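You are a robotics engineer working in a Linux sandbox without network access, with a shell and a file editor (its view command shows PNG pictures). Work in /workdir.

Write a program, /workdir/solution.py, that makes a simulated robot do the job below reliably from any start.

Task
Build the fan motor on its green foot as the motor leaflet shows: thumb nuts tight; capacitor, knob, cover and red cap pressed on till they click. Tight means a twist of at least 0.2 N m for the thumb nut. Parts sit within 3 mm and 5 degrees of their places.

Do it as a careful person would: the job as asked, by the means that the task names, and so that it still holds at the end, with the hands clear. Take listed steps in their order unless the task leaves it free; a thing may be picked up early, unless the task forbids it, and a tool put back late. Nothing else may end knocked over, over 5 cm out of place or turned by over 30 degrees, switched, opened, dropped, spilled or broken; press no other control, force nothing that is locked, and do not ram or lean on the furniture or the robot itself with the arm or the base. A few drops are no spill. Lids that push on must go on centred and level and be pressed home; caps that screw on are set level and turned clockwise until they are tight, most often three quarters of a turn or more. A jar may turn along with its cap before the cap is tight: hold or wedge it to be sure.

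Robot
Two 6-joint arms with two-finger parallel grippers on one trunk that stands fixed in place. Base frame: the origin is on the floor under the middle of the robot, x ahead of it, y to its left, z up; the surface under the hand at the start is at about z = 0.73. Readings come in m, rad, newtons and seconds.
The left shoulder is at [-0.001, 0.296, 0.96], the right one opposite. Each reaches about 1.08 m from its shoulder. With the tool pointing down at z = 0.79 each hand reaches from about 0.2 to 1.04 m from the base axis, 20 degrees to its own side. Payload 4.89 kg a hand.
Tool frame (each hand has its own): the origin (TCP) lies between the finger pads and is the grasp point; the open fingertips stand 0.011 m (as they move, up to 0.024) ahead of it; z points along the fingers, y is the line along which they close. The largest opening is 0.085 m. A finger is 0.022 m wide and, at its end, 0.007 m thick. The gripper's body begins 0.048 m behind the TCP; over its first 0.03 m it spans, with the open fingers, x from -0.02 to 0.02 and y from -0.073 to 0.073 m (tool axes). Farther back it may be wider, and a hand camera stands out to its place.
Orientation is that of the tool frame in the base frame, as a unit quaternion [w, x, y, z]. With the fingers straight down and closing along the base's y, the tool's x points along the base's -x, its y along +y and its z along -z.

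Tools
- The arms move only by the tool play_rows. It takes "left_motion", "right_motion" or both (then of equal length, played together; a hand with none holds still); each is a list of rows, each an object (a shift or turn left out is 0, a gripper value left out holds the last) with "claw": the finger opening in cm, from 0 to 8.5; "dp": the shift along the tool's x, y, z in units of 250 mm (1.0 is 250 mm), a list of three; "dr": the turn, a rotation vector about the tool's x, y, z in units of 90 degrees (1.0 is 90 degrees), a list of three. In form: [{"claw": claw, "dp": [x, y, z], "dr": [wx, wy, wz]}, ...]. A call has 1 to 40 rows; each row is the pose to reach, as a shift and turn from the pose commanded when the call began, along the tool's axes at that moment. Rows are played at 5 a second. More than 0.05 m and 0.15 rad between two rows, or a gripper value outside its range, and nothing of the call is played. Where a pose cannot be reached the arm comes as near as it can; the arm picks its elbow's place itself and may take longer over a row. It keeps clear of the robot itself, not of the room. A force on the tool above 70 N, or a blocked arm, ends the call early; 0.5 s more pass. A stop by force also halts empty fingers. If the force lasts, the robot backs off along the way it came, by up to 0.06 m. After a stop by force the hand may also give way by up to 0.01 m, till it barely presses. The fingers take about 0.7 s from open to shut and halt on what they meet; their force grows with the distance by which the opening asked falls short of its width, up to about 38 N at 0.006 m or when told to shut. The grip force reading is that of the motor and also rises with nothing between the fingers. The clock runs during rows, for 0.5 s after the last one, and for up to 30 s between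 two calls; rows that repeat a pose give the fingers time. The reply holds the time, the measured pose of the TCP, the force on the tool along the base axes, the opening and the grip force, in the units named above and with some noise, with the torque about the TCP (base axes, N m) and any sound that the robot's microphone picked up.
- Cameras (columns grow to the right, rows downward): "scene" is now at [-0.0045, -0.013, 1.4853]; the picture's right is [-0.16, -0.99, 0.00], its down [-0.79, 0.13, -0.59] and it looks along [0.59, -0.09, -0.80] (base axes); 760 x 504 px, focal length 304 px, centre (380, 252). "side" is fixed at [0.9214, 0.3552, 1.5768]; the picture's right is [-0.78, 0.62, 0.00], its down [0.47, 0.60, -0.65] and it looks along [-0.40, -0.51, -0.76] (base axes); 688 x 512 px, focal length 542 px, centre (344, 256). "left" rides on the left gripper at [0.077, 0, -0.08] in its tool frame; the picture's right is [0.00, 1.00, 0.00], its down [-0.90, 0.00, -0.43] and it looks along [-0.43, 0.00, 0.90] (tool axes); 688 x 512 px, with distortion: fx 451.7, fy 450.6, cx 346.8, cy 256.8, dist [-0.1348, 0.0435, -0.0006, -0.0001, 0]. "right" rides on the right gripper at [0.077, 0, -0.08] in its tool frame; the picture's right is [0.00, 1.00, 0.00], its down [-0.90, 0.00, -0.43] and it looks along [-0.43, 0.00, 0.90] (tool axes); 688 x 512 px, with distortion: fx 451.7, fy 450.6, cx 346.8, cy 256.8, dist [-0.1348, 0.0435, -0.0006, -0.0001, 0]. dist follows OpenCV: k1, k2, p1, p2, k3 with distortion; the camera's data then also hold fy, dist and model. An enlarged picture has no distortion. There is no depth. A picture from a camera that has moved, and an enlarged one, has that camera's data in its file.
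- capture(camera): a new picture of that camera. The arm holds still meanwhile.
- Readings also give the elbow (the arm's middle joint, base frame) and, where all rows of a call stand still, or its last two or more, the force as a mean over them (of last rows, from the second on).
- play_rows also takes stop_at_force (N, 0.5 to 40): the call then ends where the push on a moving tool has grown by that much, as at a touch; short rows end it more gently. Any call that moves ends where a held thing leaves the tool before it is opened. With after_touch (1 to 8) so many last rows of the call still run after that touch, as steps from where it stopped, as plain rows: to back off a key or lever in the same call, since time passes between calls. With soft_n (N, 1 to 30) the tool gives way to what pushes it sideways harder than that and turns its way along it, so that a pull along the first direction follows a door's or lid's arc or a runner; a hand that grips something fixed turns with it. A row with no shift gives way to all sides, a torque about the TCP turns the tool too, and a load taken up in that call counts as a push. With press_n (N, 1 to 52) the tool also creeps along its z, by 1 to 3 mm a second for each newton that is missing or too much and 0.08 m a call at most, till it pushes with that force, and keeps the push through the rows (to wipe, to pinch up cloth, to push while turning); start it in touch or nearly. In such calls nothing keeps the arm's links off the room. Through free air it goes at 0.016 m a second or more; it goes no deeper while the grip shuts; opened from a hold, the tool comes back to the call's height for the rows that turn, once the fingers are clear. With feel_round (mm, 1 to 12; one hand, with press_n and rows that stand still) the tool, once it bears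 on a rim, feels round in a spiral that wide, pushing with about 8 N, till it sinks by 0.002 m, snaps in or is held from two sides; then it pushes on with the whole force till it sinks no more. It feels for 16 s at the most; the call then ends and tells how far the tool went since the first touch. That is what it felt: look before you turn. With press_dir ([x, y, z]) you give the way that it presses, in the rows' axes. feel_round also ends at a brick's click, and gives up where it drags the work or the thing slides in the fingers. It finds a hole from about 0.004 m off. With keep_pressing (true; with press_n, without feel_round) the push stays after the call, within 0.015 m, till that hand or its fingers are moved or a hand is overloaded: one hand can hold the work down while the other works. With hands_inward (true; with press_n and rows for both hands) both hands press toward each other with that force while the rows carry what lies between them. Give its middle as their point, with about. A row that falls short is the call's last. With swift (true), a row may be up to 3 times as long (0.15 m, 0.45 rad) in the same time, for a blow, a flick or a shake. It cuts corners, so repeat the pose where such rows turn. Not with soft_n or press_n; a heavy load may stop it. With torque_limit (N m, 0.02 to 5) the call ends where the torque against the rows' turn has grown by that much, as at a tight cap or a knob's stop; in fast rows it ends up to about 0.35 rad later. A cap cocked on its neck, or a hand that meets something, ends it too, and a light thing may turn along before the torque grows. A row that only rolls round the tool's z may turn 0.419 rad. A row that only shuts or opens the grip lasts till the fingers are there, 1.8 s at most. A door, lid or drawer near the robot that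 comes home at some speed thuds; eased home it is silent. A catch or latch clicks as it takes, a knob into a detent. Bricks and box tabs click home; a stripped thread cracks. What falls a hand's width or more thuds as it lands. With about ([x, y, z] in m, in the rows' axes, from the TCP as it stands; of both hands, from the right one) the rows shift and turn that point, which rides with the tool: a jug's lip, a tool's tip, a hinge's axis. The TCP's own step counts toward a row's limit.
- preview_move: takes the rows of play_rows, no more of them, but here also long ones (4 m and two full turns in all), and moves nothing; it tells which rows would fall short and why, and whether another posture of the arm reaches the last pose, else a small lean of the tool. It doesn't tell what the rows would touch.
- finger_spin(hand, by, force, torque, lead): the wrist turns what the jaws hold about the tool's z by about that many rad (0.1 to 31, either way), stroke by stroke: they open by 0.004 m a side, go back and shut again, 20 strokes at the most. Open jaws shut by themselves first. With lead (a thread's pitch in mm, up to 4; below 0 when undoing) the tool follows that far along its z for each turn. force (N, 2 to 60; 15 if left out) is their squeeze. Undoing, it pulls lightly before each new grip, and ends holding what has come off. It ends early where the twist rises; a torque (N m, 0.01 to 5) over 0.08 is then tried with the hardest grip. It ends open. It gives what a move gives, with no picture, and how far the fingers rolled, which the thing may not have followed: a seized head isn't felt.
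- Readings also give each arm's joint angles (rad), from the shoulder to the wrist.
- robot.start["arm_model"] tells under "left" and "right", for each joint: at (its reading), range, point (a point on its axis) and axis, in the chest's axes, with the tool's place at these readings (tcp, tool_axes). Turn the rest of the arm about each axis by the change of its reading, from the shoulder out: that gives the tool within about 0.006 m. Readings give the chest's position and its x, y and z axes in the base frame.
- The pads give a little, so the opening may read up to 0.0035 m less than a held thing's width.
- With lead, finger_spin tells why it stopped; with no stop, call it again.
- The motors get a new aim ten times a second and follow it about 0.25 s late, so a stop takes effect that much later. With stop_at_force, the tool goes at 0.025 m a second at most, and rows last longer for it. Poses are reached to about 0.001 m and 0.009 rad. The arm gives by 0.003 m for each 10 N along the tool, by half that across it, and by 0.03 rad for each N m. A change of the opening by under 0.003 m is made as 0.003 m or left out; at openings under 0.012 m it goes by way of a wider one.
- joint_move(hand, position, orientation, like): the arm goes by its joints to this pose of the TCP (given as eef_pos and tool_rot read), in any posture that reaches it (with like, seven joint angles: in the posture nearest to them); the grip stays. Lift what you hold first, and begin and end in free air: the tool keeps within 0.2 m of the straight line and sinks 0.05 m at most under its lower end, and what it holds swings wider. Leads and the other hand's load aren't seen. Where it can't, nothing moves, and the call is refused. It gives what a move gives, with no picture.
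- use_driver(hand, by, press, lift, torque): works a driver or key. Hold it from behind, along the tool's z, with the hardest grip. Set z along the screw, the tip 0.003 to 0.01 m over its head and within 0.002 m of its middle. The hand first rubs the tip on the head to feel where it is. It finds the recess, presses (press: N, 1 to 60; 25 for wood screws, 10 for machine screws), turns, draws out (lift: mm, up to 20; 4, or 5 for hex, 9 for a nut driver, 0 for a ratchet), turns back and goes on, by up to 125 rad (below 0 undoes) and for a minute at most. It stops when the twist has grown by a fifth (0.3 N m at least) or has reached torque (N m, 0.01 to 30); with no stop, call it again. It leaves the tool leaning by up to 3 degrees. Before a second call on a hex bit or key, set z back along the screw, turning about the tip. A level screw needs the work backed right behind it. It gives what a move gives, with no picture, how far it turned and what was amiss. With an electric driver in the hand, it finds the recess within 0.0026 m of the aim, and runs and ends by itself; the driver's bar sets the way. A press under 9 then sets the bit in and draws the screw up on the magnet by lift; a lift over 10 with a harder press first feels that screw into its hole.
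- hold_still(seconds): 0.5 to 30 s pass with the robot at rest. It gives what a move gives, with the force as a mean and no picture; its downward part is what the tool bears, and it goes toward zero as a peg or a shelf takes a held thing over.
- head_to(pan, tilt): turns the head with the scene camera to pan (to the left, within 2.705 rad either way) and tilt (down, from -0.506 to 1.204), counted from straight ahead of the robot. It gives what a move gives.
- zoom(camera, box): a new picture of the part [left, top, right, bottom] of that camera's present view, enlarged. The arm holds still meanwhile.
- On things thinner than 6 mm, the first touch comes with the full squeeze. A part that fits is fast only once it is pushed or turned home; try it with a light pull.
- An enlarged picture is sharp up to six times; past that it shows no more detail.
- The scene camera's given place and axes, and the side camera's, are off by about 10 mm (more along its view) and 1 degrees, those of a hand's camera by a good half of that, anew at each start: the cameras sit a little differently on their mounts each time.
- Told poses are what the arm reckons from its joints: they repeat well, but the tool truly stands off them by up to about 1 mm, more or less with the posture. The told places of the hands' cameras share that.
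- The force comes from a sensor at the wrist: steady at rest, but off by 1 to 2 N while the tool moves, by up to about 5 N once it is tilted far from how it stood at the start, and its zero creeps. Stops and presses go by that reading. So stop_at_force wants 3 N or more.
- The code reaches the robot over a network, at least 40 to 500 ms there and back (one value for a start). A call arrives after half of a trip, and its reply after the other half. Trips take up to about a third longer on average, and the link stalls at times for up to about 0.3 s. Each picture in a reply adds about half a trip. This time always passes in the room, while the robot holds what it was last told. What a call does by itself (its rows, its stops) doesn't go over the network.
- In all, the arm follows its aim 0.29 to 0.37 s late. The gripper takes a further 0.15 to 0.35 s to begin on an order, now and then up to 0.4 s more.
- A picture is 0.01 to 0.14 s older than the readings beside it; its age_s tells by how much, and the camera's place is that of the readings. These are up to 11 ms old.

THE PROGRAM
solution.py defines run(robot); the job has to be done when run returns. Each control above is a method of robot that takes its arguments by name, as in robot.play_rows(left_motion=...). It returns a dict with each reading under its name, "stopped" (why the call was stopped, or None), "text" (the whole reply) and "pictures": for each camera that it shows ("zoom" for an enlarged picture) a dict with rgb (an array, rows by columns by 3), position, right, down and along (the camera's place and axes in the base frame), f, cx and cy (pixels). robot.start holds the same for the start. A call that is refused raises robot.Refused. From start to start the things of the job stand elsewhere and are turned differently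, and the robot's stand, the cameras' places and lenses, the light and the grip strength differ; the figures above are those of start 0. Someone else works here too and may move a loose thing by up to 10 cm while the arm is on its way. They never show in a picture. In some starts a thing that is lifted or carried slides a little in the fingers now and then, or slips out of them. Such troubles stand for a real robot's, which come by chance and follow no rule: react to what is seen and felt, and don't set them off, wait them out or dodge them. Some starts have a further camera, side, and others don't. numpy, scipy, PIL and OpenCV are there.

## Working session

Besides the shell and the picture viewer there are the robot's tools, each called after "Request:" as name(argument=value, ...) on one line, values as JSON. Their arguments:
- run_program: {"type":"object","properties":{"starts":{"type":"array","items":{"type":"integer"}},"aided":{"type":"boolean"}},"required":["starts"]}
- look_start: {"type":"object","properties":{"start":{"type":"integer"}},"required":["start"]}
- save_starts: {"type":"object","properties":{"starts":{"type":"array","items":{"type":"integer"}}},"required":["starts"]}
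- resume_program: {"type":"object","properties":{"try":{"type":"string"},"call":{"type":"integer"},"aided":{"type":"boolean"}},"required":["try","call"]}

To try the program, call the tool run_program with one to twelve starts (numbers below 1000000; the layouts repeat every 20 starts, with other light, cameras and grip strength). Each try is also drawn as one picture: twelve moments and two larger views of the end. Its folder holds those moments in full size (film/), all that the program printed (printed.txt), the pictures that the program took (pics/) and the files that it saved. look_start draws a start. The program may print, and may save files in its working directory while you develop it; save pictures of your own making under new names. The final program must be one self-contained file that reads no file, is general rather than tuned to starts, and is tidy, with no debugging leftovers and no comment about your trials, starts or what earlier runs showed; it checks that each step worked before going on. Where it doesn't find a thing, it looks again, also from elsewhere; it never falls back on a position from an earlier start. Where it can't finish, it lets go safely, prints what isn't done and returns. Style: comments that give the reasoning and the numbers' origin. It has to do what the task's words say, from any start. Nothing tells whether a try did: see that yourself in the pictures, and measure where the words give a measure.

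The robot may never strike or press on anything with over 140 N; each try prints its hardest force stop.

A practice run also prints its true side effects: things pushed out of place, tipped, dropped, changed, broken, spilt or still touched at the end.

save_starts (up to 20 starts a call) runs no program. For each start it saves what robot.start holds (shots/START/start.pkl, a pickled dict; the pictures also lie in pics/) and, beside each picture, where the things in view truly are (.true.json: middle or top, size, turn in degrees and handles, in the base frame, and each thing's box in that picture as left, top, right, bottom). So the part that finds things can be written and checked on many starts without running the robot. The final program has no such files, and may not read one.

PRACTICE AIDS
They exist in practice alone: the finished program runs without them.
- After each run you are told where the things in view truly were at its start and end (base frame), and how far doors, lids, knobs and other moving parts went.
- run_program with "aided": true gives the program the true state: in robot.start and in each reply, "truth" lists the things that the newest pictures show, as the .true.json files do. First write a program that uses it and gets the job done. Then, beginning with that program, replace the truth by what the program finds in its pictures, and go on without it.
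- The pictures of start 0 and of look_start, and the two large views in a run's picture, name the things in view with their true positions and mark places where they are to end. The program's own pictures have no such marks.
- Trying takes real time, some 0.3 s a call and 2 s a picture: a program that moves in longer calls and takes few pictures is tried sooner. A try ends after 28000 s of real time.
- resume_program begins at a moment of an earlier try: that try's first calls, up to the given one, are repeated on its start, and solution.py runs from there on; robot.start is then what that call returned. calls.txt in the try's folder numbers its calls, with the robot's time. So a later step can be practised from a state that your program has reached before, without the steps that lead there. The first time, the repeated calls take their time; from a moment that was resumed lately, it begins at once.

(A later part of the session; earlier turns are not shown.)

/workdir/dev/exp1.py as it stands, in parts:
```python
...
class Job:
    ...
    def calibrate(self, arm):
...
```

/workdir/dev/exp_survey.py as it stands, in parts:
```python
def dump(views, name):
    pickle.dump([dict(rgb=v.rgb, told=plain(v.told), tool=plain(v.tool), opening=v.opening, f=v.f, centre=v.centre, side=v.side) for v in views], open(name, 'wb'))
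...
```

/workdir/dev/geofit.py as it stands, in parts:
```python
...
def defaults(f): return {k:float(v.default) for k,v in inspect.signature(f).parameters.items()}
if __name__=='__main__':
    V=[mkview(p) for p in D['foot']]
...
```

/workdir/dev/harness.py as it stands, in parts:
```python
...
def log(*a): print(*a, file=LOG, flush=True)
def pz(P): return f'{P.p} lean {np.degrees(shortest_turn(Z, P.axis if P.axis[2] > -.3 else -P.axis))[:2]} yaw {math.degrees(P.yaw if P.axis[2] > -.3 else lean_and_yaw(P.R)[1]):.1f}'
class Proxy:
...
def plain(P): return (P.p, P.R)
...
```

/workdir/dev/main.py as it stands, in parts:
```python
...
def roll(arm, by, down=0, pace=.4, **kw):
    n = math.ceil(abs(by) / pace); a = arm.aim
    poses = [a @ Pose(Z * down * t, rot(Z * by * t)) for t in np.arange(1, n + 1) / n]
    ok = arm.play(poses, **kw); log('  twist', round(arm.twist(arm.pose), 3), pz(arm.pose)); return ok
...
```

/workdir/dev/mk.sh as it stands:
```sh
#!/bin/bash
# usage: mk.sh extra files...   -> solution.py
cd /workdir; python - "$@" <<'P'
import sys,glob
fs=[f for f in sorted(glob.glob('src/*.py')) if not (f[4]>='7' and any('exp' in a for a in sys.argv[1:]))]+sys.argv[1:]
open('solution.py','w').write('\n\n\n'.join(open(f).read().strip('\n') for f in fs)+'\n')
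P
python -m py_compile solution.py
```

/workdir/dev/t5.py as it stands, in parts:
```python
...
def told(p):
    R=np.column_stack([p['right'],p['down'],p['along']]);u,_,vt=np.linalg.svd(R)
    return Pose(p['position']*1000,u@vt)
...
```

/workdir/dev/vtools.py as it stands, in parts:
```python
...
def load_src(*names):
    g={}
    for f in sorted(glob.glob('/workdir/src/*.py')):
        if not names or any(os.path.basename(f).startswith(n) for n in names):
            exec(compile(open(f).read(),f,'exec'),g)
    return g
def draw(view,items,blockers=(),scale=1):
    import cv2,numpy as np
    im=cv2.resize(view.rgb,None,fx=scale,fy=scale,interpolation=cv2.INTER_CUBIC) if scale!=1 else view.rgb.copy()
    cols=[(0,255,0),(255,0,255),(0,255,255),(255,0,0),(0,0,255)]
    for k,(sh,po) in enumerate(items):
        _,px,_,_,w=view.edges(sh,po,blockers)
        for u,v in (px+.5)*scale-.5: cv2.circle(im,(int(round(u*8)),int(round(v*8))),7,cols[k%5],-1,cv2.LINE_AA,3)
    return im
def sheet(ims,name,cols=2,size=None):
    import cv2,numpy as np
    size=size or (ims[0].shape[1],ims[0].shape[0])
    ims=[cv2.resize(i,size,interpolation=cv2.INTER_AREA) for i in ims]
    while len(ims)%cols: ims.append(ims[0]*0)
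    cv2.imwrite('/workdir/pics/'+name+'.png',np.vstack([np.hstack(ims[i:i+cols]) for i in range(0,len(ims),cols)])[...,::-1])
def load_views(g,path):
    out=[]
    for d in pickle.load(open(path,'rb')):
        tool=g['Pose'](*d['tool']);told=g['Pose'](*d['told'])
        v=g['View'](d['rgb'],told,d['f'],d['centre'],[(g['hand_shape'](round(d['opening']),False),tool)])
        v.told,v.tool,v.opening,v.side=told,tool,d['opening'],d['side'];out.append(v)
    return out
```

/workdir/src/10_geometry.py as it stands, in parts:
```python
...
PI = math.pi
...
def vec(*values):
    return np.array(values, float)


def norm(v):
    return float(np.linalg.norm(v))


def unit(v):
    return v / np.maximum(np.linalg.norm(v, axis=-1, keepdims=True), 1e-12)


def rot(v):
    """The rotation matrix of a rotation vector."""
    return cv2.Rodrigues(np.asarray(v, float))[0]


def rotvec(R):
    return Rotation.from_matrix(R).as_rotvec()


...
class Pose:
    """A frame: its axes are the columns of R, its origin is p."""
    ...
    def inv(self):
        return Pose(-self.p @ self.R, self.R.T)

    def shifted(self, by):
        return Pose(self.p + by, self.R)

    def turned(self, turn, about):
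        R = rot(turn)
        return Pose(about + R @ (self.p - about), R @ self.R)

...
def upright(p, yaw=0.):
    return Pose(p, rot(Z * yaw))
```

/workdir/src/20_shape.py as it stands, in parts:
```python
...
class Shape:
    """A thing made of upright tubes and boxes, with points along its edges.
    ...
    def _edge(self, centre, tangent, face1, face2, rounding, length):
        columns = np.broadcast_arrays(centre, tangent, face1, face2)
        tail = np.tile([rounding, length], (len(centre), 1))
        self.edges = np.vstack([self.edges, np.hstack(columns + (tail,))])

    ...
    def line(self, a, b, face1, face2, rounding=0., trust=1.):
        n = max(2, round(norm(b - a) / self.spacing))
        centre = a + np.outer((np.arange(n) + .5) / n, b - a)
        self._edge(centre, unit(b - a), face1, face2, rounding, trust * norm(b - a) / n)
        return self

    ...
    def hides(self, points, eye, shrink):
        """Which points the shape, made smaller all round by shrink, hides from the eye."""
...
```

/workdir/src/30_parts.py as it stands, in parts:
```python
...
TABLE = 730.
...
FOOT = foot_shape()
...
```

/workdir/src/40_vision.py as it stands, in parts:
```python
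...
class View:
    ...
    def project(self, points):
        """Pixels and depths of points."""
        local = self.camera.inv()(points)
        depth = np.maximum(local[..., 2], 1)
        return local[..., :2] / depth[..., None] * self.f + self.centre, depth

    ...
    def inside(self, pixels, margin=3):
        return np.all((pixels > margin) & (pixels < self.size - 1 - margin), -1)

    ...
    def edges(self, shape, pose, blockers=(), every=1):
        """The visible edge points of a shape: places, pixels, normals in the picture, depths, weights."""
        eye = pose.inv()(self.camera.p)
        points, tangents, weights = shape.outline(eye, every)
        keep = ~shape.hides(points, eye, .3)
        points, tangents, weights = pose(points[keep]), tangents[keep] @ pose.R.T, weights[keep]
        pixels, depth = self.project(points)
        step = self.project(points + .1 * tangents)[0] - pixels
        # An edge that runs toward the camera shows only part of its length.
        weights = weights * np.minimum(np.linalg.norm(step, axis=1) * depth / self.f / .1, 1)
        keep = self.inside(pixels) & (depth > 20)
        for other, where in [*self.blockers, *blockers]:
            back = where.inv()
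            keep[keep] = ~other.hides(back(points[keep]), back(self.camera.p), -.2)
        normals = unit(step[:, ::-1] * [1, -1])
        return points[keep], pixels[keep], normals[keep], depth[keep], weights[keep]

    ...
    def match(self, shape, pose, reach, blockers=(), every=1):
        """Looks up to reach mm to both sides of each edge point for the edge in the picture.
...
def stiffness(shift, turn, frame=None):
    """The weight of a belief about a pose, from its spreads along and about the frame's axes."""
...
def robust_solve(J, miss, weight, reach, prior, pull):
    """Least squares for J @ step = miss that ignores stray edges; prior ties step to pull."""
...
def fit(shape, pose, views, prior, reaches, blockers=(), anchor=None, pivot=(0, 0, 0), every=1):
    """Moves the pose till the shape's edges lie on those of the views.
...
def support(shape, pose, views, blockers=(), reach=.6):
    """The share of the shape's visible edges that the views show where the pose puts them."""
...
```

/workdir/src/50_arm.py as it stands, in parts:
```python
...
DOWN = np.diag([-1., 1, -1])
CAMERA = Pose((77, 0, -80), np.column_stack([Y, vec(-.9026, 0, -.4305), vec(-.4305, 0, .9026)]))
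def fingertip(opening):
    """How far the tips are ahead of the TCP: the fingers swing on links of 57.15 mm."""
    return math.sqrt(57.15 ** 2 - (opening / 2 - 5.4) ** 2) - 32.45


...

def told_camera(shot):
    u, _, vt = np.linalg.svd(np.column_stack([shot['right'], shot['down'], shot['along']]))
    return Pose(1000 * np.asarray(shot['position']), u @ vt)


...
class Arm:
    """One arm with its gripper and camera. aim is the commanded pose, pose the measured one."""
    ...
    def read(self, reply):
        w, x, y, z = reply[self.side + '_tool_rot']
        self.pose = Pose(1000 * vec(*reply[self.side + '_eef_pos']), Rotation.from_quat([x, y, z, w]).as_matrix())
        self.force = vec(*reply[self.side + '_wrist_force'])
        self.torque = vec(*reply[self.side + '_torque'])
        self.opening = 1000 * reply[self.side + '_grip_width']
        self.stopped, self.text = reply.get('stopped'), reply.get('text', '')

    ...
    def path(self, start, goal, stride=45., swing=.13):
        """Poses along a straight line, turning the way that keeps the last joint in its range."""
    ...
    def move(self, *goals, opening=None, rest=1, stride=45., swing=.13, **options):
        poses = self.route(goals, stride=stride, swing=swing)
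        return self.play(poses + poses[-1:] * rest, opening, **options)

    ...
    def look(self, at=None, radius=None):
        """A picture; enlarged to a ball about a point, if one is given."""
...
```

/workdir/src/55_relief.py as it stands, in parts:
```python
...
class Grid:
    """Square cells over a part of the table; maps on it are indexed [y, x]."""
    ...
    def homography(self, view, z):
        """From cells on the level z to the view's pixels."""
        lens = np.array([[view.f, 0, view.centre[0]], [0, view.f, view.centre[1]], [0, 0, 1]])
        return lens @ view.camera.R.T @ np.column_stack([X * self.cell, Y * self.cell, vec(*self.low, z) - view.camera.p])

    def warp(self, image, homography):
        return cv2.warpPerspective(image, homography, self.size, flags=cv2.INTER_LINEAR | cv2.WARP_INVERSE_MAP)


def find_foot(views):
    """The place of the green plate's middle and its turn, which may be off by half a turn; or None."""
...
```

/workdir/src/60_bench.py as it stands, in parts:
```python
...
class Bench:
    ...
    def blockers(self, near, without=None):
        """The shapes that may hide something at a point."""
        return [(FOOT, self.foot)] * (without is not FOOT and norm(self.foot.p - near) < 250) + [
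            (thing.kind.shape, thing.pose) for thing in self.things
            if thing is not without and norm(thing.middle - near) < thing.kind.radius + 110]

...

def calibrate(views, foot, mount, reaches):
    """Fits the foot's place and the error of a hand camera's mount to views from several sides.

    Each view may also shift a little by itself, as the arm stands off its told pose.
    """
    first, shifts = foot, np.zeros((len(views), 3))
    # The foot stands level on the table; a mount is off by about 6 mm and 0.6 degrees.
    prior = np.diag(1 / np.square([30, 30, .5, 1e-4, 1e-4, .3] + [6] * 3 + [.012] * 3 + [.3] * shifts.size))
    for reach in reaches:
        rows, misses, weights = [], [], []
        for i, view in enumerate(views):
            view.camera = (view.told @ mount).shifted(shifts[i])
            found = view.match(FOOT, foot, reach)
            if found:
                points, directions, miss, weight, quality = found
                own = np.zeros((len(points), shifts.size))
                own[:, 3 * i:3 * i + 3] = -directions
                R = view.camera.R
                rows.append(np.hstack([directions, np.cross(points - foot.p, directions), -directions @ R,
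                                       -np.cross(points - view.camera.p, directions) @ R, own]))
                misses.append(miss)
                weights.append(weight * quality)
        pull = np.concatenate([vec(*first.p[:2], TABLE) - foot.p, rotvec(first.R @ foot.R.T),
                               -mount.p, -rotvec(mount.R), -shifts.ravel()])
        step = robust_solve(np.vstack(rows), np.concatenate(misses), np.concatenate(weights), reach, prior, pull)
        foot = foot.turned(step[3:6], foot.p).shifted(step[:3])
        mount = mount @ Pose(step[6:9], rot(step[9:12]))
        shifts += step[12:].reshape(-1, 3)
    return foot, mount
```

```bash
cd /workdir; ls -l --time-style=full-iso runs/01[56]*/survey.pkl
```

```text
-rw-r--r-- 1 agent agent 15796609 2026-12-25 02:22:27.107571943 +0000 runs/015_start1/survey.pkl
-rw-r--r-- 1 agent agent 15796609 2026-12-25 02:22:25.387572020 +0000 runs/015_start13/survey.pkl
-rw-r--r-- 1 agent agent 15796609 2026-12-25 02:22:31.207571759 +0000 runs/015_start8/survey.pkl
-rw-r--r-- 1 agent agent 15796609 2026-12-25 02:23:53.167568078 +0000 runs/016_start12/survey.pkl
-rw-r--r-- 1 agent agent 15796609 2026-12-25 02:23:54.499568018 +0000 runs/016_start7/survey.pkl
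```

```bash
cd /workdir; cat > dev/t9.py <<'E'
import sys;sys.path.insert(0,'dev')
from vtools import *
G=load_src();globals().update(G)
np.set_printoptions(precision=2,suppress=True,linewidth=200)
def pads(opening,gap=1.3,th=6.35,ln=37.5,dz=0,x=11):
    sh=Shape(1.);tip=fingertip(opening)+dz
    for side in (-1,1):
        c=[vec(x,side*(opening/2+gap+a*th),tip-b*ln) for a,b in ((0,0),(1,0),(1,1),(0,1))]
        for a,b in zip(c,c[1:]+c[:1]): sh.line(a,b,X,X)
    return sh
out={}
for r in sorted(glob.glob('runs/01[56]*')):
    S=load_views(G,r+'/survey.pkl');C=load_views(G,r+'/cal.pkl')
    plate=find_foot(S)
    for side in ('left','right'):
        t=time.time()
        V=[v for v in C if v.side==side and v.f>450]
        V+=[v for v in S if v.side==side and v.inside(v.project(plate.p)[0],60)]
        best=None
        for k in (0,PI):
            foot=plate@upright((0,0,0),k)@Pose((0,44.55,0))
            f,m=calibrate(V,foot,Pose(),[12,10,8,6,5,4,3,2,1.5,1,.7,.5])
            s=support(FOOT,f,V)
            if not best or s>best[0]: best=s,f,m
        s,f,m=best
        print(r[5:],side,len(V),f.p,round(math.degrees(f.yaw),2),m.p,np.degrees(rotvec(m.R)),round(s,2),round(time.time()-t,1))
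        W=[v for v in S+C if v.side==side and v.f<450]
        for v in W: v.camera=v.told@m; v.blockers=[]
        res=[]
        for op in (85,60,25):
            U=[v for v in W if abs(v.opening-op)<3][:3]
            for v in U: v.camera=v.tool.inv()@v.camera
            sh=pads(U[0].opening)
            P=fit(sh,Pose(),U,stiffness([5,5,5],[1e-4]*3),[3,2,1.5,1,.7,.5,.4,.3])
            print('    ',round(U[0].opening,1),P.p,round(support(sh,P,U,reach=.3),2))
            if op==25: im=draw(U[0],[(sh,P)],scale=3)[900:1536,600:1450]
        out[r,side]=(plain:=(f.p,f.R),(m.p,m.R))
sheet([im],'t',1)
pickle.dump(out,open('dev/mounts.pkl','wb'))
E
python dev/t9.py
```

```text
015_start1 left 10 [409.26  89.83 729.46] -0.01 [-4.75  0.19  0.49] [ 0.37 -0.19 -0.04] 0.61 3.1
     85.2 [-0.47 -1.05 -0.13] 0.48
     60.4 [-1.89 -0.32 -1.02] 0.47
     25.2 [-1.14 -0.93 -2.14] 0.41
015_start1 right 10 [410.36  90.75 729.85] -0.08 [ -0.57  -0.78 -11.88] [-0.4  -0.01  0.33] 0.58 3.2
     85.2 [-1.24  0.78  1.6 ] 0.48
     60.4 [-1.9   0.81 -0.07] 0.46
     25.2 [-3.34  0.83  3.81] 0.39
015_start13 left 10 [659.23  90.22 729.32] -0.04 [ -0.95   2.65 -11.12] [-0.19 -0.04  0.42] 0.56 3.0
     85.1 [-1.6  -0.18 -0.02] 0.45
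     60.5 [-1.3   0.41 -0.31] 0.42
     25.3 [-3.68 -0.1   0.52] 0.38
015_start13 right 10 [660.08  90.37 730.  ] -0.1 [2.31 0.24 4.45] [-0.01 -0.35  0.28] 0.52 3.2
     85.1 [0.03 0.01 0.  ] 0.46
     60.5 [-1.47  0.63  1.36] 0.41
     25.3 [-2.81  0.58  0.94] 0.38
015_start8 left 10 [410.25  90.04 729.89] -0.02 [-0.75 -3.94 11.79] [ 0.87 -0.05 -0.86] 0.62 3.0
     85.3 [-1.36  0.25  2.77] 0.43
     60.5 [-2.02  0.27  0.48] 0.44
     25.2 [-3.17  0.32  1.37] 0.39
015_start8 right 10 [410.5   90.78 730.64] 0.02 [ 0.82  2.06 -0.42] [-0.35 -0.04 -0.36] 0.62 3.1
     85.3 [-1.95  0.98  0.66] 0.51
     60.5 [-1.51  0.33 -2.62] 0.46
     25.2 [-3.83  0.98  2.48] 0.39
016_start12 left 8 [509.64 -61.71 729.46] 0.02 [2.54 2.9  3.96] [ 0.18 -0.14 -0.17] 0.6 2.4
     85.1 [-1.53 -0.94  0.13] 0.49
     60.4 [-2.14 -1.04  0.84] 0.43
     25.1 [-3.13 -1.05  0.24] 0.37
016_start12 right 8 [510.36 -60.34 730.19] 0.11 [-1.74  8.5   2.53] [-0.   -0.64  0.27] 0.63 2.5
     85.1 [-1.5  -0.11  0.61] 0.5
     60.4 [-2.11 -0.13  1.22] 0.42
     25.1 [-3.13 -0.13  2.54] 0.38
016_start7 left 8 [510.41  -9.3  729.62] -0.02 [  5.54   0.07 -10.33] [0.19 0.2  0.24] 0.63 2.5
     85.3 [-2.44  0.63  1.1 ] 0.52
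     60.4 [-2.99  0.59  1.69] 0.46
     25.2 [-4.37  0.48  3.04] 0.38
016_start7 right 8 [509.54  -9.11 730.06] -0.04 [  1.45   0.76 -13.66] [-0.6  -0.11  0.27] 0.61 2.4
     85.3 [-1.63  0.71  1.25] 0.49
     60.4 [ 0.37  0.69 -0.86] 0.37
     25.2 [-3.65  0.67  3.46] 0.39
```

View /workdir/pics/t.png

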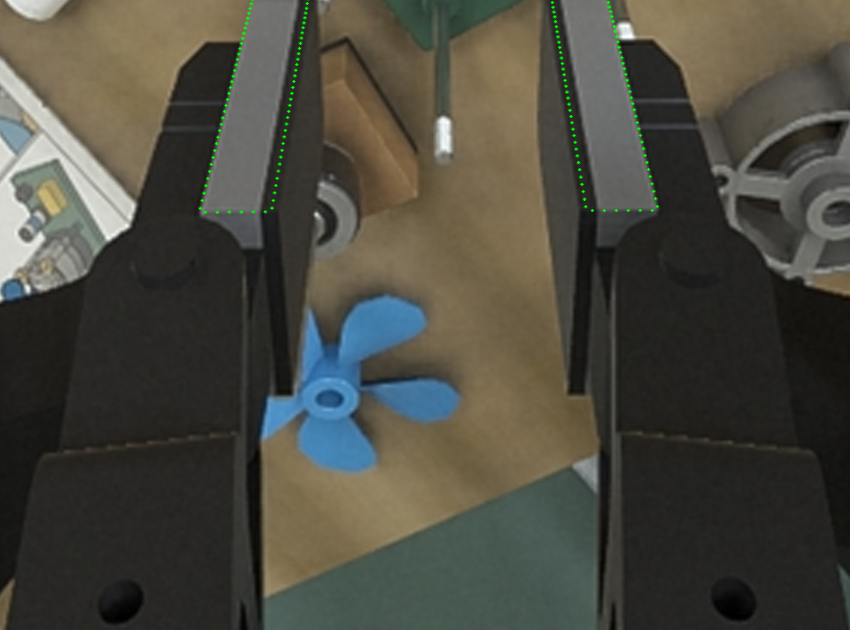

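```bash
cd /workdir; cat > dev/t10.py <<'E'
import sys;sys.path.insert(0,'dev')
from vtools import *
G=load_src();globals().update(G)
np.set_printoptions(precision=2,suppress=True,linewidth=200)
M=pickle.load(open('dev/mounts.pkl','rb'))
def pads(opening,q):
    gi,go,zt,zr,x,tip25,tip60=q
    sh=Shape(1.);tip=fingertip(opening)+(tip25 if opening<30 else tip60 if opening<70 else 0)
    for side in (-1,1):
        c=[vec(x,side*(opening/2+a),tip+b) for a,b in ((gi,zt),(go,zt),(go,zr),(gi,zr))]
        for (a,b),n in zip(zip(c,c[1:]+c[:1]),(6,36,6,36)):
            sh._edge(a+np.outer((np.arange(n)+.5)/n,b-a),unit(b-a),X,X,0,1.)
    return sh
cams=[]
for (r,side),(f,m) in M.items():
    W=[v for v in load_views(G,r+'/survey.pkl')[::3]+load_views(G,r+'/cal.pkl') if v.side==side and v.f<450]
    for v in W: v.camera=v.tool.inv()@v.told@Pose(*m); v.blockers=[]
    cams.append(W)
q=vec(2.2,8.,0,-37.5,11,0,0);T=np.zeros((len(cams),3));nq=len(q)
for reach in (1.5,1.2,1,.8,.7,.6,.5,.4,.4,.3,.3):
    Js,ms,ws=[],[],[]
    for i,W in enumerate(cams):
        for v in W:
            sh=pads(v.opening,q);P=Pose(T[i])
            pts,d,miss,w,ql=v.match(sh,P,reach)
            allp=P(sh.edges[:,:3]);idx=np.argmin(np.linalg.norm(pts[:,None]-allp[None],axis=2),1)
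            J=np.zeros((len(pts),nq+T.size))
            for k in range(nq): J[:,k]=np.sum((pads(v.opening,q+np.eye(nq)[k]).edges[idx,:3]-sh.edges[idx,:3])*d,1)
            J[:,nq+3*i:nq+3*i+3]=d
            Js.append(J);ms.append(miss);ws.append(w*ql)
    prior=np.diag(1/np.square([3]*nq+[.8]*T.size))
    st=robust_solve(np.vstack(Js),np.concatenate(ms),np.concatenate(ws),reach,prior,np.concatenate([0*q,-T.ravel()]))
    q+=st[:nq];T+=st[nq:].reshape(-1,3)
print(q);print(T)
for i,W in enumerate(cams): print([round(support(pads(v.opening,q),Pose(T[i]),[v],reach=.25),2) for v in W])
sheet([draw(v,[(pads(v.opening,q),Pose(T[0]))],scale=2)[550:,100:1276] for v in cams[0][-3:]],'t',1)
E
python dev/t10.py
```

```text
[  1.58   6.67   0.24 -38.37  11.29  -0.28  -0.1 ]
[[-0.25 -0.46  0.35]
 [-0.09  0.77  1.17]
 [-0.58 -0.18 -0.36]
 [ 0.22  0.64  0.52]
 [-0.34  0.23  0.01]
 [ 1.47 -0.71 -1.5 ]
 [-0.58 -0.93  0.14]
 [-0.61 -0.15  0.37]
 [ 1.25 -0.77 -1.47]
 [-0.48  0.72  0.77]]
[np.float64(0.75), np.float64(0.73), np.float64(0.67), np.float64(0.63)]
[np.float64(0.69), np.float64(0.73), np.float64(0.71), np.float64(0.64), np.float64(0.67)]
[np.float64(0.69), np.float64(0.69), np.float64(0.58), np.float64(0.63)]
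[np.float64(0.74), np.float64(0.71), np.float64(0.72), np.float64(0.55), np.float64(0.64)]
[np.float64(0.73), np.float64(0.74), np.float64(0.63), np.float64(0.67)]
[np.float64(0.41), np.float64(0.42), np.float64(0.46), np.float64(0.2), np.float64(0.09)]
[np.float64(0.75), np.float64(0.72), np.float64(0.62), np.float64(0.62)]
[np.float64(0.71), np.float64(0.7), np.float64(0.7), np.float64(0.58), np.float64(0.61)]
[np.float64(0.43), np.float64(0.48), np.float64(0.14), np.float64(0.11)]
[np.float64(0.71), np.float64(0.71), np.float64(0.71), np.float64(0.63), np.float64(0.67)]
```

View /workdir/pics/t.png

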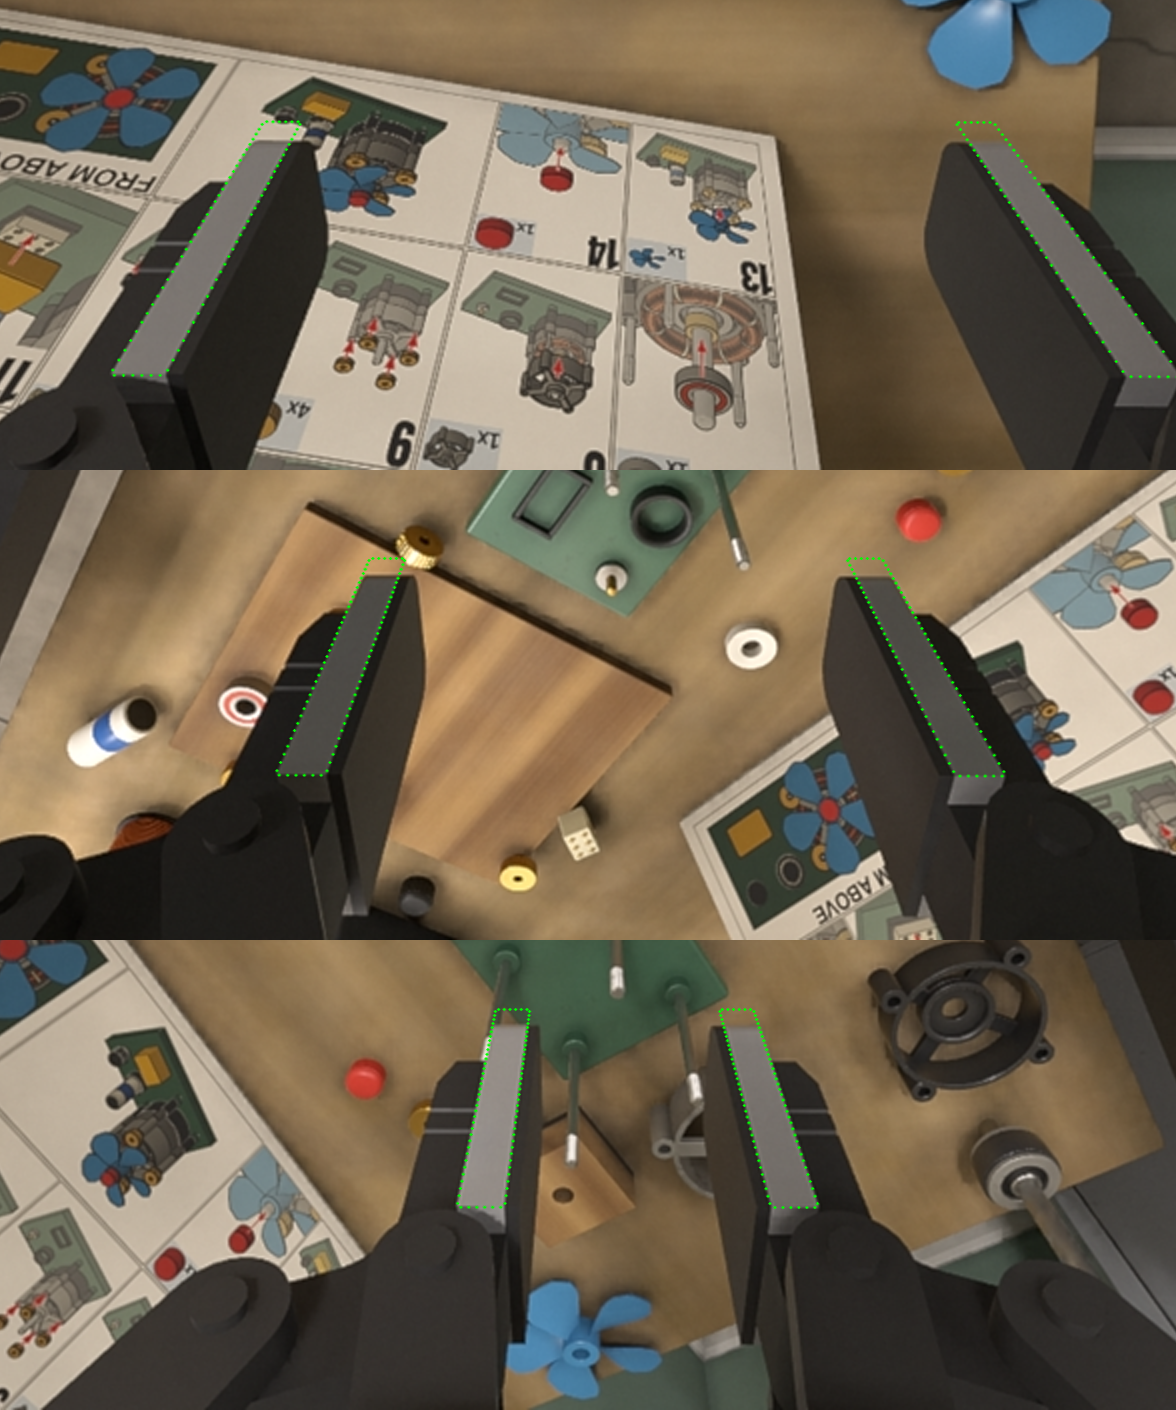

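```bash
cd /workdir; sed -i 's/q=vec(2.2,8.,0,-37.5,11,0,0)/q=vec(1.58,6.67,-4.2,-38.3,11.3,0,0)/; s/for reach in (1.5,1.2,1,/for reach in (2.5,2,2,1.5,1.2,1,/; s/round(support(pads(v.opening,q),Pose(T\[i\]),\[v\],reach=.25),2)/round(float(support(pads(v.opening,q),Pose(T[i]),[v],reach=.25)),2)/' dev/t10.py; python dev/t10.py
```

```text
[  1.6    6.68  -3.67 -37.91  10.77  -0.34  -0.16]
[[ 0.24 -0.46 -0.04]
 [ 0.4   0.76  0.75]
 [-0.09 -0.18 -0.77]
 [ 0.71  0.64  0.09]
 [ 0.15  0.24 -0.34]
 [-0.42  0.98 -0.03]
 [-0.08 -0.93 -0.24]
 [-0.13 -0.15 -0.09]
 [-0.8   0.73  0.32]
 [ 0.01  0.72  0.36]]
[0.88, 0.83, 0.79, 0.74]
[0.81, 0.86, 0.83, 0.77, 0.8]
[0.81, 0.82, 0.7, 0.75]
[0.86, 0.83, 0.84, 0.65, 0.75]
[0.87, 0.84, 0.75, 0.75]
[0.83, 0.88, 0.86, 0.75, 0.81]
[0.86, 0.83, 0.73, 0.74]
[0.83, 0.82, 0.82, 0.7, 0.74]
[0.89, 0.87, 0.8, 0.74]
[0.81, 0.82, 0.81, 0.72, 0.74]
```

```bash
cd /workdir; python - <<'E'
s=open('/workdir/src/40_vision.py').read()
s=s.replace('''        for other, where in [*self.blockers, *blockers]:
            back = where.inv()
            keep[keep] = ~other.hides(back(points[keep]), back(self.camera.p), -.2)
''','''        for other, where in [*self.blockers, *blockers]:
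            if where is not pose:
                back = where.inv()
                keep[keep] = ~other.hides(back(points[keep]), back(self.camera.p), -.2)
''')
open('/workdir/src/40_vision.py','w').write(s)
s=open('/workdir/src/50_arm.py').read()
s=s.replace('''def told_camera(shot):''','''def pad_faces():
    """The grey sides of the wide open pads, which the hand's camera always has in view."""
    shape = Shape(1.)
    for side in (-1, 1):
        corners = vec((10.8, 44.2, 7.3), (10.8, 49.3, 7.3), (10.8, 49.3, -26.9), (10.8, 44.2, -26.9)) * [1, side, 1]
        for a, b in zip(corners, np.roll(corners, 1, 0)):
            shape.line(a, b, X, X)
    return shape


PADS = pad_faces()


def told_camera(shot):''')
open('/workdir/src/50_arm.py','w').write(s)
s=open('/workdir/src/60_bench.py').read()
i=s.index('def calibrate(')
s=s[:i]+'''def calibrate(views, foot, mount, reaches):
    """Fits the foot's place and the error of a hand camera's mount to views from several sides.

    Each view may also shift a little by itself, as the arm stands off its told pose. The pads
    don't share in that, so they tie the camera to the real fingers.
    """
    first, shifts = foot, np.zeros((len(views), 3))
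    # The foot stands level on the table; a mount is off by about 6 mm and 0.6 degrees.
    prior = np.diag(1 / np.square([30, 30, .5, 1e-4, 1e-4, .3] + [6] * 3 + [.012] * 3 + [.4] * shifts.size))
    for reach in reaches:
        rows, misses, weights = [], [], []
        for i, view in enumerate(views):
            targets = [(FOOT, foot, shifts[i])] + [(PADS, view.tool, 0)] * (reach <= 2 and view.opening > 84)
            for shape, pose, shift in targets[::-1]:
                camera = view.camera = (view.told @ mount).shifted(shift)
                found = view.match(shape, pose, reach, every=1 + (reach > 2))
                if found:
                    points, directions, miss, weight, quality = found
                    J = np.zeros((len(points), len(prior)))
                    J[:, 6:12] = np.hstack([-directions @ camera.R, np.cross(camera.p - points, directions) @ camera.R])
                    if shape is FOOT:
                        J[:, :6] = np.hstack([directions, np.cross(points - foot.p, directions)])
                        J[:, 12 + 3 * i:15 + 3 * i] = -directions
                    rows.append(J)
                    misses.append(miss)
                    weights.append(weight * quality)
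        pull = np.concatenate([vec(*first.p[:2], TABLE) - foot.p, rotvec(first.R @ foot.R.T),
                               -mount.p, -rotvec(mount.R), -shifts.ravel()])
        step = robust_solve(np.vstack(rows), np.concatenate(misses), np.concatenate(weights), reach, prior, pull)
        foot = foot.turned(step[3:6], foot.p).shifted(step[:3])
        mount = mount @ Pose(step[6:9], rot(step[9:12]))
        shifts += step[12:].reshape(-1, 3)
    return foot, mount
'''
open('/workdir/src/60_bench.py','w').write(s)
E
cat > dev/prep.py <<'E'
import sys;sys.path.insert(0,'dev')
from vtools import *
G=load_src();globals().update(G)
np.set_printoptions(precision=2,suppress=True,linewidth=200)
out=pickle.load(open('dev/mounts2.pkl','rb')) if os.path.exists('dev/mounts2.pkl') else {}
for r in sorted(os.path.dirname(p) for p in glob.glob('runs/*/cal.pkl')):
    if r in out and len(sys.argv)<2: continue
    S=load_views(G,r+'/survey.pkl');C=load_views(G,r+'/cal.pkl')
    plate=find_foot(S);out[r]={}
    for side in ('left','right'):
        t=time.time()
        V=[v for v in C if v.side==side and v.f>450]
        V+=[v for v in S if v.side==side and v.inside(v.project(plate.p)[0],60)]
        c=[calibrate(V,plate@upright((0,0,0),k)@Pose((0,44.55,0)),Pose(),[12,10,8,6,5,4,3]) for k in (0,PI)]
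        def sc(fm):
            for v in V: v.camera=v.told@fm[1]
            return support(FOOT,fm[0],V,reach=1.5)
        ss=[sc(x) for x in c]
        f,m=calibrate(V,*c[np.argmax(ss)],[3,2,2,1.5,1,.7,.5,.5])
        s=support(FOOT,f,V)
        for v in V: v.camera=v.told@m
        print(r[5:],side,len(V),np.array(ss),f.p,round(math.degrees(f.yaw),2),m.p,np.degrees(rotvec(m.R)),round(s,2),round(support(PADS,V[-1].tool,V[-1:],reach=.3),2),round(time.time()-t,1))
        out[r][side]=((f.p,f.R),(m.p,m.R))
pickle.dump(out,open('dev/mounts2.pkl','wb'))
E
cat >> dev/vtools.py <<'E'
def survey_of(g,r):
    M=pickle.load(open('/workdir/dev/mounts2.pkl','rb'))
    if isinstance(r,int): r=[k for k in M if k.endswith('_start%d'%r)][-1]
    S=load_views(g,'/workdir/'+r+'/survey.pkl');P=g['Pose']
    for v in S: v.camera=v.told@P(*M[r][v.side][1])
    return S,P(*M[r]['right'][0])
E
python dev/prep.py
```

```text
015_start1 left 10 [0.59 0.2 ] [409.3   89.88 729.22] 0.01 [-4.26  0.36  0.69] [ 0.4  -0.22 -0.07] 0.61 0.86 2.0
015_start1 right 10 [0.59 0.2 ] [410.49  90.53 730.5 ] -0.05 [ -1.51  -0.07 -12.34] [-0.35  0.07  0.32] 0.58 0.85 1.6
015_start13 left 10 [0.53 0.13] [659.1   90.26 728.63] 0.04 [ -0.83   2.09 -10.42] [-0.21 -0.05  0.34] 0.56 0.83 1.6
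015_start13 right 10 [0.54 0.16] [660.09  90.21 730.12] -0.04 [1.5  0.94 4.59] [ 0.05 -0.27  0.23] 0.52 0.83 1.6
015_start8 left 10 [0.6 0.2] [410.23  89.93 729.49] -0.03 [-0.98 -3.92 12.16] [ 0.88 -0.04 -0.85] 0.62 0.84 1.6
015_start8 right 10 [0.64 0.19] [410.44  90.51 730.73] 0.01 [-0.29  1.57 -0.39] [-0.4   0.06 -0.32] 0.62 0.86 1.7
016_start12 left 8 [0.62 0.22] [509.65 -61.62 729.55] -0.04 [3.71 2.58 4.08] [ 0.13 -0.26 -0.13] 0.6 0.85 1.5
016_start12 right 8 [0.67 0.22] [510.46 -60.34 730.26] 0.05 [-1.49  8.25  2.45] [-0.03 -0.66  0.33] 0.63 0.86 1.4
016_start7 left 8 [0.63 0.21] [510.42  -9.36 729.93] 0.09 [  4.5   -0.71 -10.75] [0.11 0.3  0.14] 0.62 0.87 1.7
016_start7 right 8 [0.63 0.2 ] [509.56  -9.27 730.3 ] -0.01 [  0.58   0.89 -13.78] [-0.59 -0.04  0.26] 0.61 0.84 2.0
```

```bash
cd /workdir; python - <<'E'
s=open('dev/vtools.py').read()
s=s.replace("""    for v in S: v.camera=v.told@P(*M[r][v.side][1])
    return S,P(*M[r]['right'][0])""","""    mid=(M[r]['left'][0][0]+M[r]['right'][0][0])/2;mid[2]=730
    for v in S:
        b=mid-M[r][v.side][0][0]
        v.camera=(v.told@P(*M[r][v.side][1])).shifted(b);v.blockers=[(v.blockers[0][0],v.tool.shifted(b))]
    return S,P(mid,M[r]['right'][0][1])""")
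open('dev/vtools.py','w').write(s)
E
cat > dev/t11.py <<'E'
import sys;sys.path.insert(0,'dev')
from vtools import *
G=load_src();globals().update(G)
def sweep(views,grid,levels,blur,win):
    ims=[]
    for v in views:
        im=np.log(cv2.GaussianBlur(v.rgb.astype(np.float32),(0,0),blur)+12)
        im=cv2.transform(im,np.array([[.33,.34,.33],[.7,-.7,0],[.35,.35,-.7]]))
        ims.append((im,cv2.erode(v.free(),np.ones((9,9)),borderValue=0)))
    vol=[];cnt=[]
    for z in levels:
        S=np.zeros(grid.size[::-1]+(6,),np.float32);Q=np.zeros(grid.size[::-1],np.float32);N=Q.copy()
        for v,(im,free) in zip(views,ims):
            H=grid.homography(v,z);m=grid.warp(free,H);x,y,w,h=cv2.boundingRect((m>.99).view(np.uint8))
            if w<3 or h<3: continue
            m=m[y:y+h,x:x+w]
            o=cv2.warpPerspective(im,H@[[1,0,x],[0,1,y],[0,0,1]],(w,h),flags=cv2.INTER_LINEAR|cv2.WARP_INVERSE_MAP,borderMode=cv2.BORDER_REPLICATE)
            g=np.dstack([cv2.Sobel(o,cv2.CV_32F,*d,scale=1/8) for d in((1,0),(0,1))])
            e=np.einsum('ijc,ijc->ij',g,g);k=m/np.sqrt(e+.03**2)
            S[y:y+h,x:x+w]+=g*k[...,None];Q[y:y+h,x:x+w]+=e*k*k;N[y:y+h,x:x+w]+=m
        a=(np.einsum('ijc,ijc->ij',S,S)-Q)/(N*(N-1)+2)
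        vol.append(cv2.GaussianBlur(a,(0,0),win));cnt.append(N)
    return np.array(vol),np.array(cnt)
if __name__=='__main__':
    S,foot=survey_of(G,int(sys.argv[1]))
    t=time.time()
    grid=Grid(foot.p+(-260,-560,0),foot.p+(400,340,0),2.)
    levels=np.concatenate([np.arange(724,800,2.),np.arange(800,1010,3.)])
    vol,cnt=sweep(S,grid,levels,1.,1.)
    print(time.time()-t)
    k=vol.argmax(0);best=vol.max(0);h=levels[k]-730
    col=cv2.applyColorMap(np.uint8(np.clip(np.sqrt(np.maximum(h,0)/280),0,1)*255),cv2.COLORMAP_TURBO)[...,::-1]
    f=lambda a:cv2.resize(np.ascontiguousarray(a.swapaxes(0,1)[::-1,::-1]),None,fx=1.7,fy=1.7,interpolation=cv2.INTER_NEAREST)
    g=np.uint8(np.clip(best,0,1)*255)
    sheet([f(col*(best>.2)[...,None]),f(col*(best>.35)[...,None]),f(np.dstack([g]*3)),f(np.dstack([np.uint8(cnt[3]*25)]*3))],'t',2)
E
python dev/t11.py 8
```

```text
9.140237808227539
```

View /workdir/pics/t.png

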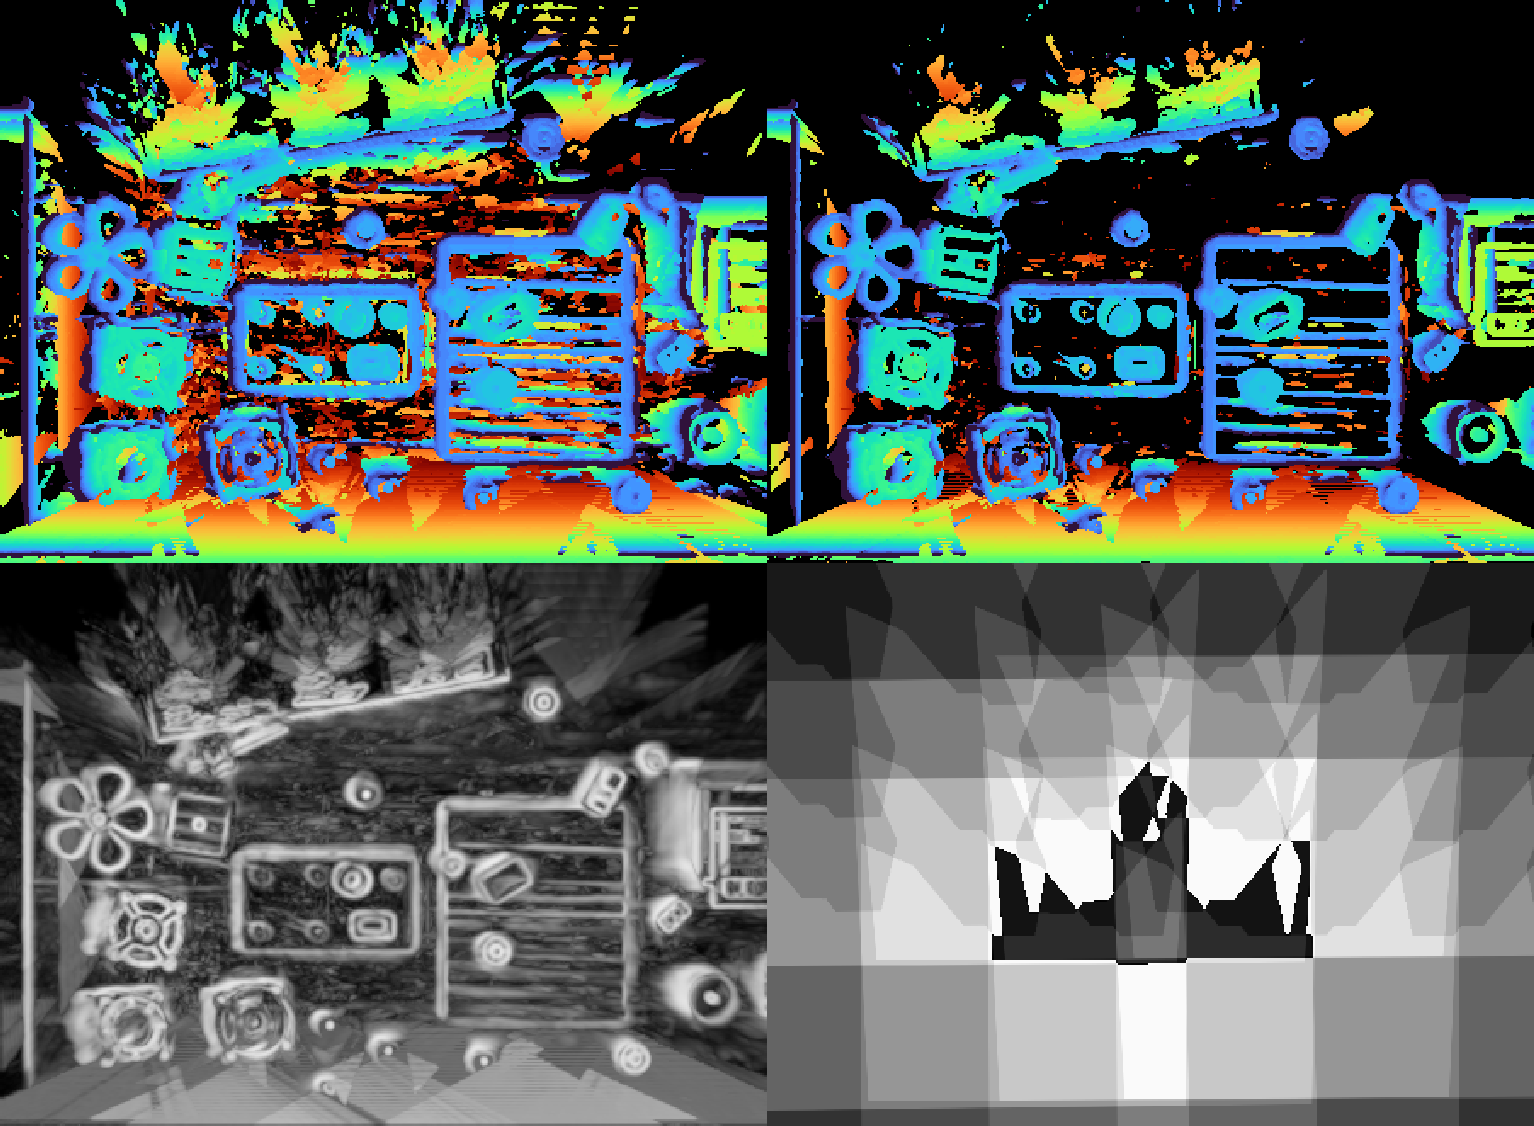

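```bash
cd /workdir; cat > dev/exp_survey.py <<'E'
def dump(views, name):
    pickle.dump([dict(rgb=v.rgb, told=plain(v.told), tool=plain(v.tool), opening=v.opening, f=v.f, centre=v.centre, side=v.side) for v in views], open(name, 'wb'))
def vantage(eye, at):
    R = DOWN @ rot(Y * (.445 - math.atan2(at[0] - eye[0], eye[2] - at[2])))
    return Pose(eye - R @ CAMERA.p, R)
def run(robot):
    robot = Proxy(robot); arms = [Arm(robot, 'left'), Arm(robot, 'right')]; views = []; cal = []; plate = None
    for a in arms: a.move(Pose((*a.aim.p[:2], 1100), DOWN), Pose((420, 520 * a.sign, 1150), DOWN))
    def shoot(a, eye, at):
        if not a.move(vantage(eye, at), rest=2): print('short', a.side, eye.round())
        v = a.look(); v.side = a.side; views.append(v)
    for a, ys in zip(arms, ((90, 240), (-70, -220, -370))):
        for x, y in ((400, 320), (470, 160), (400, 10)) if a.sign > 0 else ((400, -500), (470, -330), (420, -160)):
            shoot(a, vec(x, y, 1330), vec(x + 330, y, TABLE))
        plate = plate or find_foot(views); log(pz(plate))
        at = plate.p + Z * 45
        for yaw in (-2.2, -1., 1., 2.2):
            R = rot(Z * yaw) @ DOWN; tool = Pose(at - R @ CAMERA(Z * 390), R)
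            if not a.move(tool, rest=2): print('short cal', a.side, yaw)
            v = a.look(at, 115); v.side = a.side; cal.append(v)
        for i, y in enumerate(ys):
            for j in (0, 1, 2)[::(-1) ** i]:
                at = plate.p + (160 * j - 110 + 35 * (-1) ** i * a.sign, y + 25 * (-1) ** j, 0)
                shoot(a, vec(np.clip(at[0] - 40, 290 + 35 * (i % 2), 720 - 35 * (i % 2)), at[1], 1150), at)
        a.move(Pose((420, 520 * a.sign, 1150), DOWN))
    dump(views, 'survey.pkl'); dump(cal, 'cal.pkl')
E
dev/mk.sh dev/harness.py dev/exp_survey.py; rm runs/01[456]*/*.pkl dev/mounts2.pkl; df -h /workdir | tail -1
```

```text
/dev/vda        252G  2.2G   79G   3% /
```

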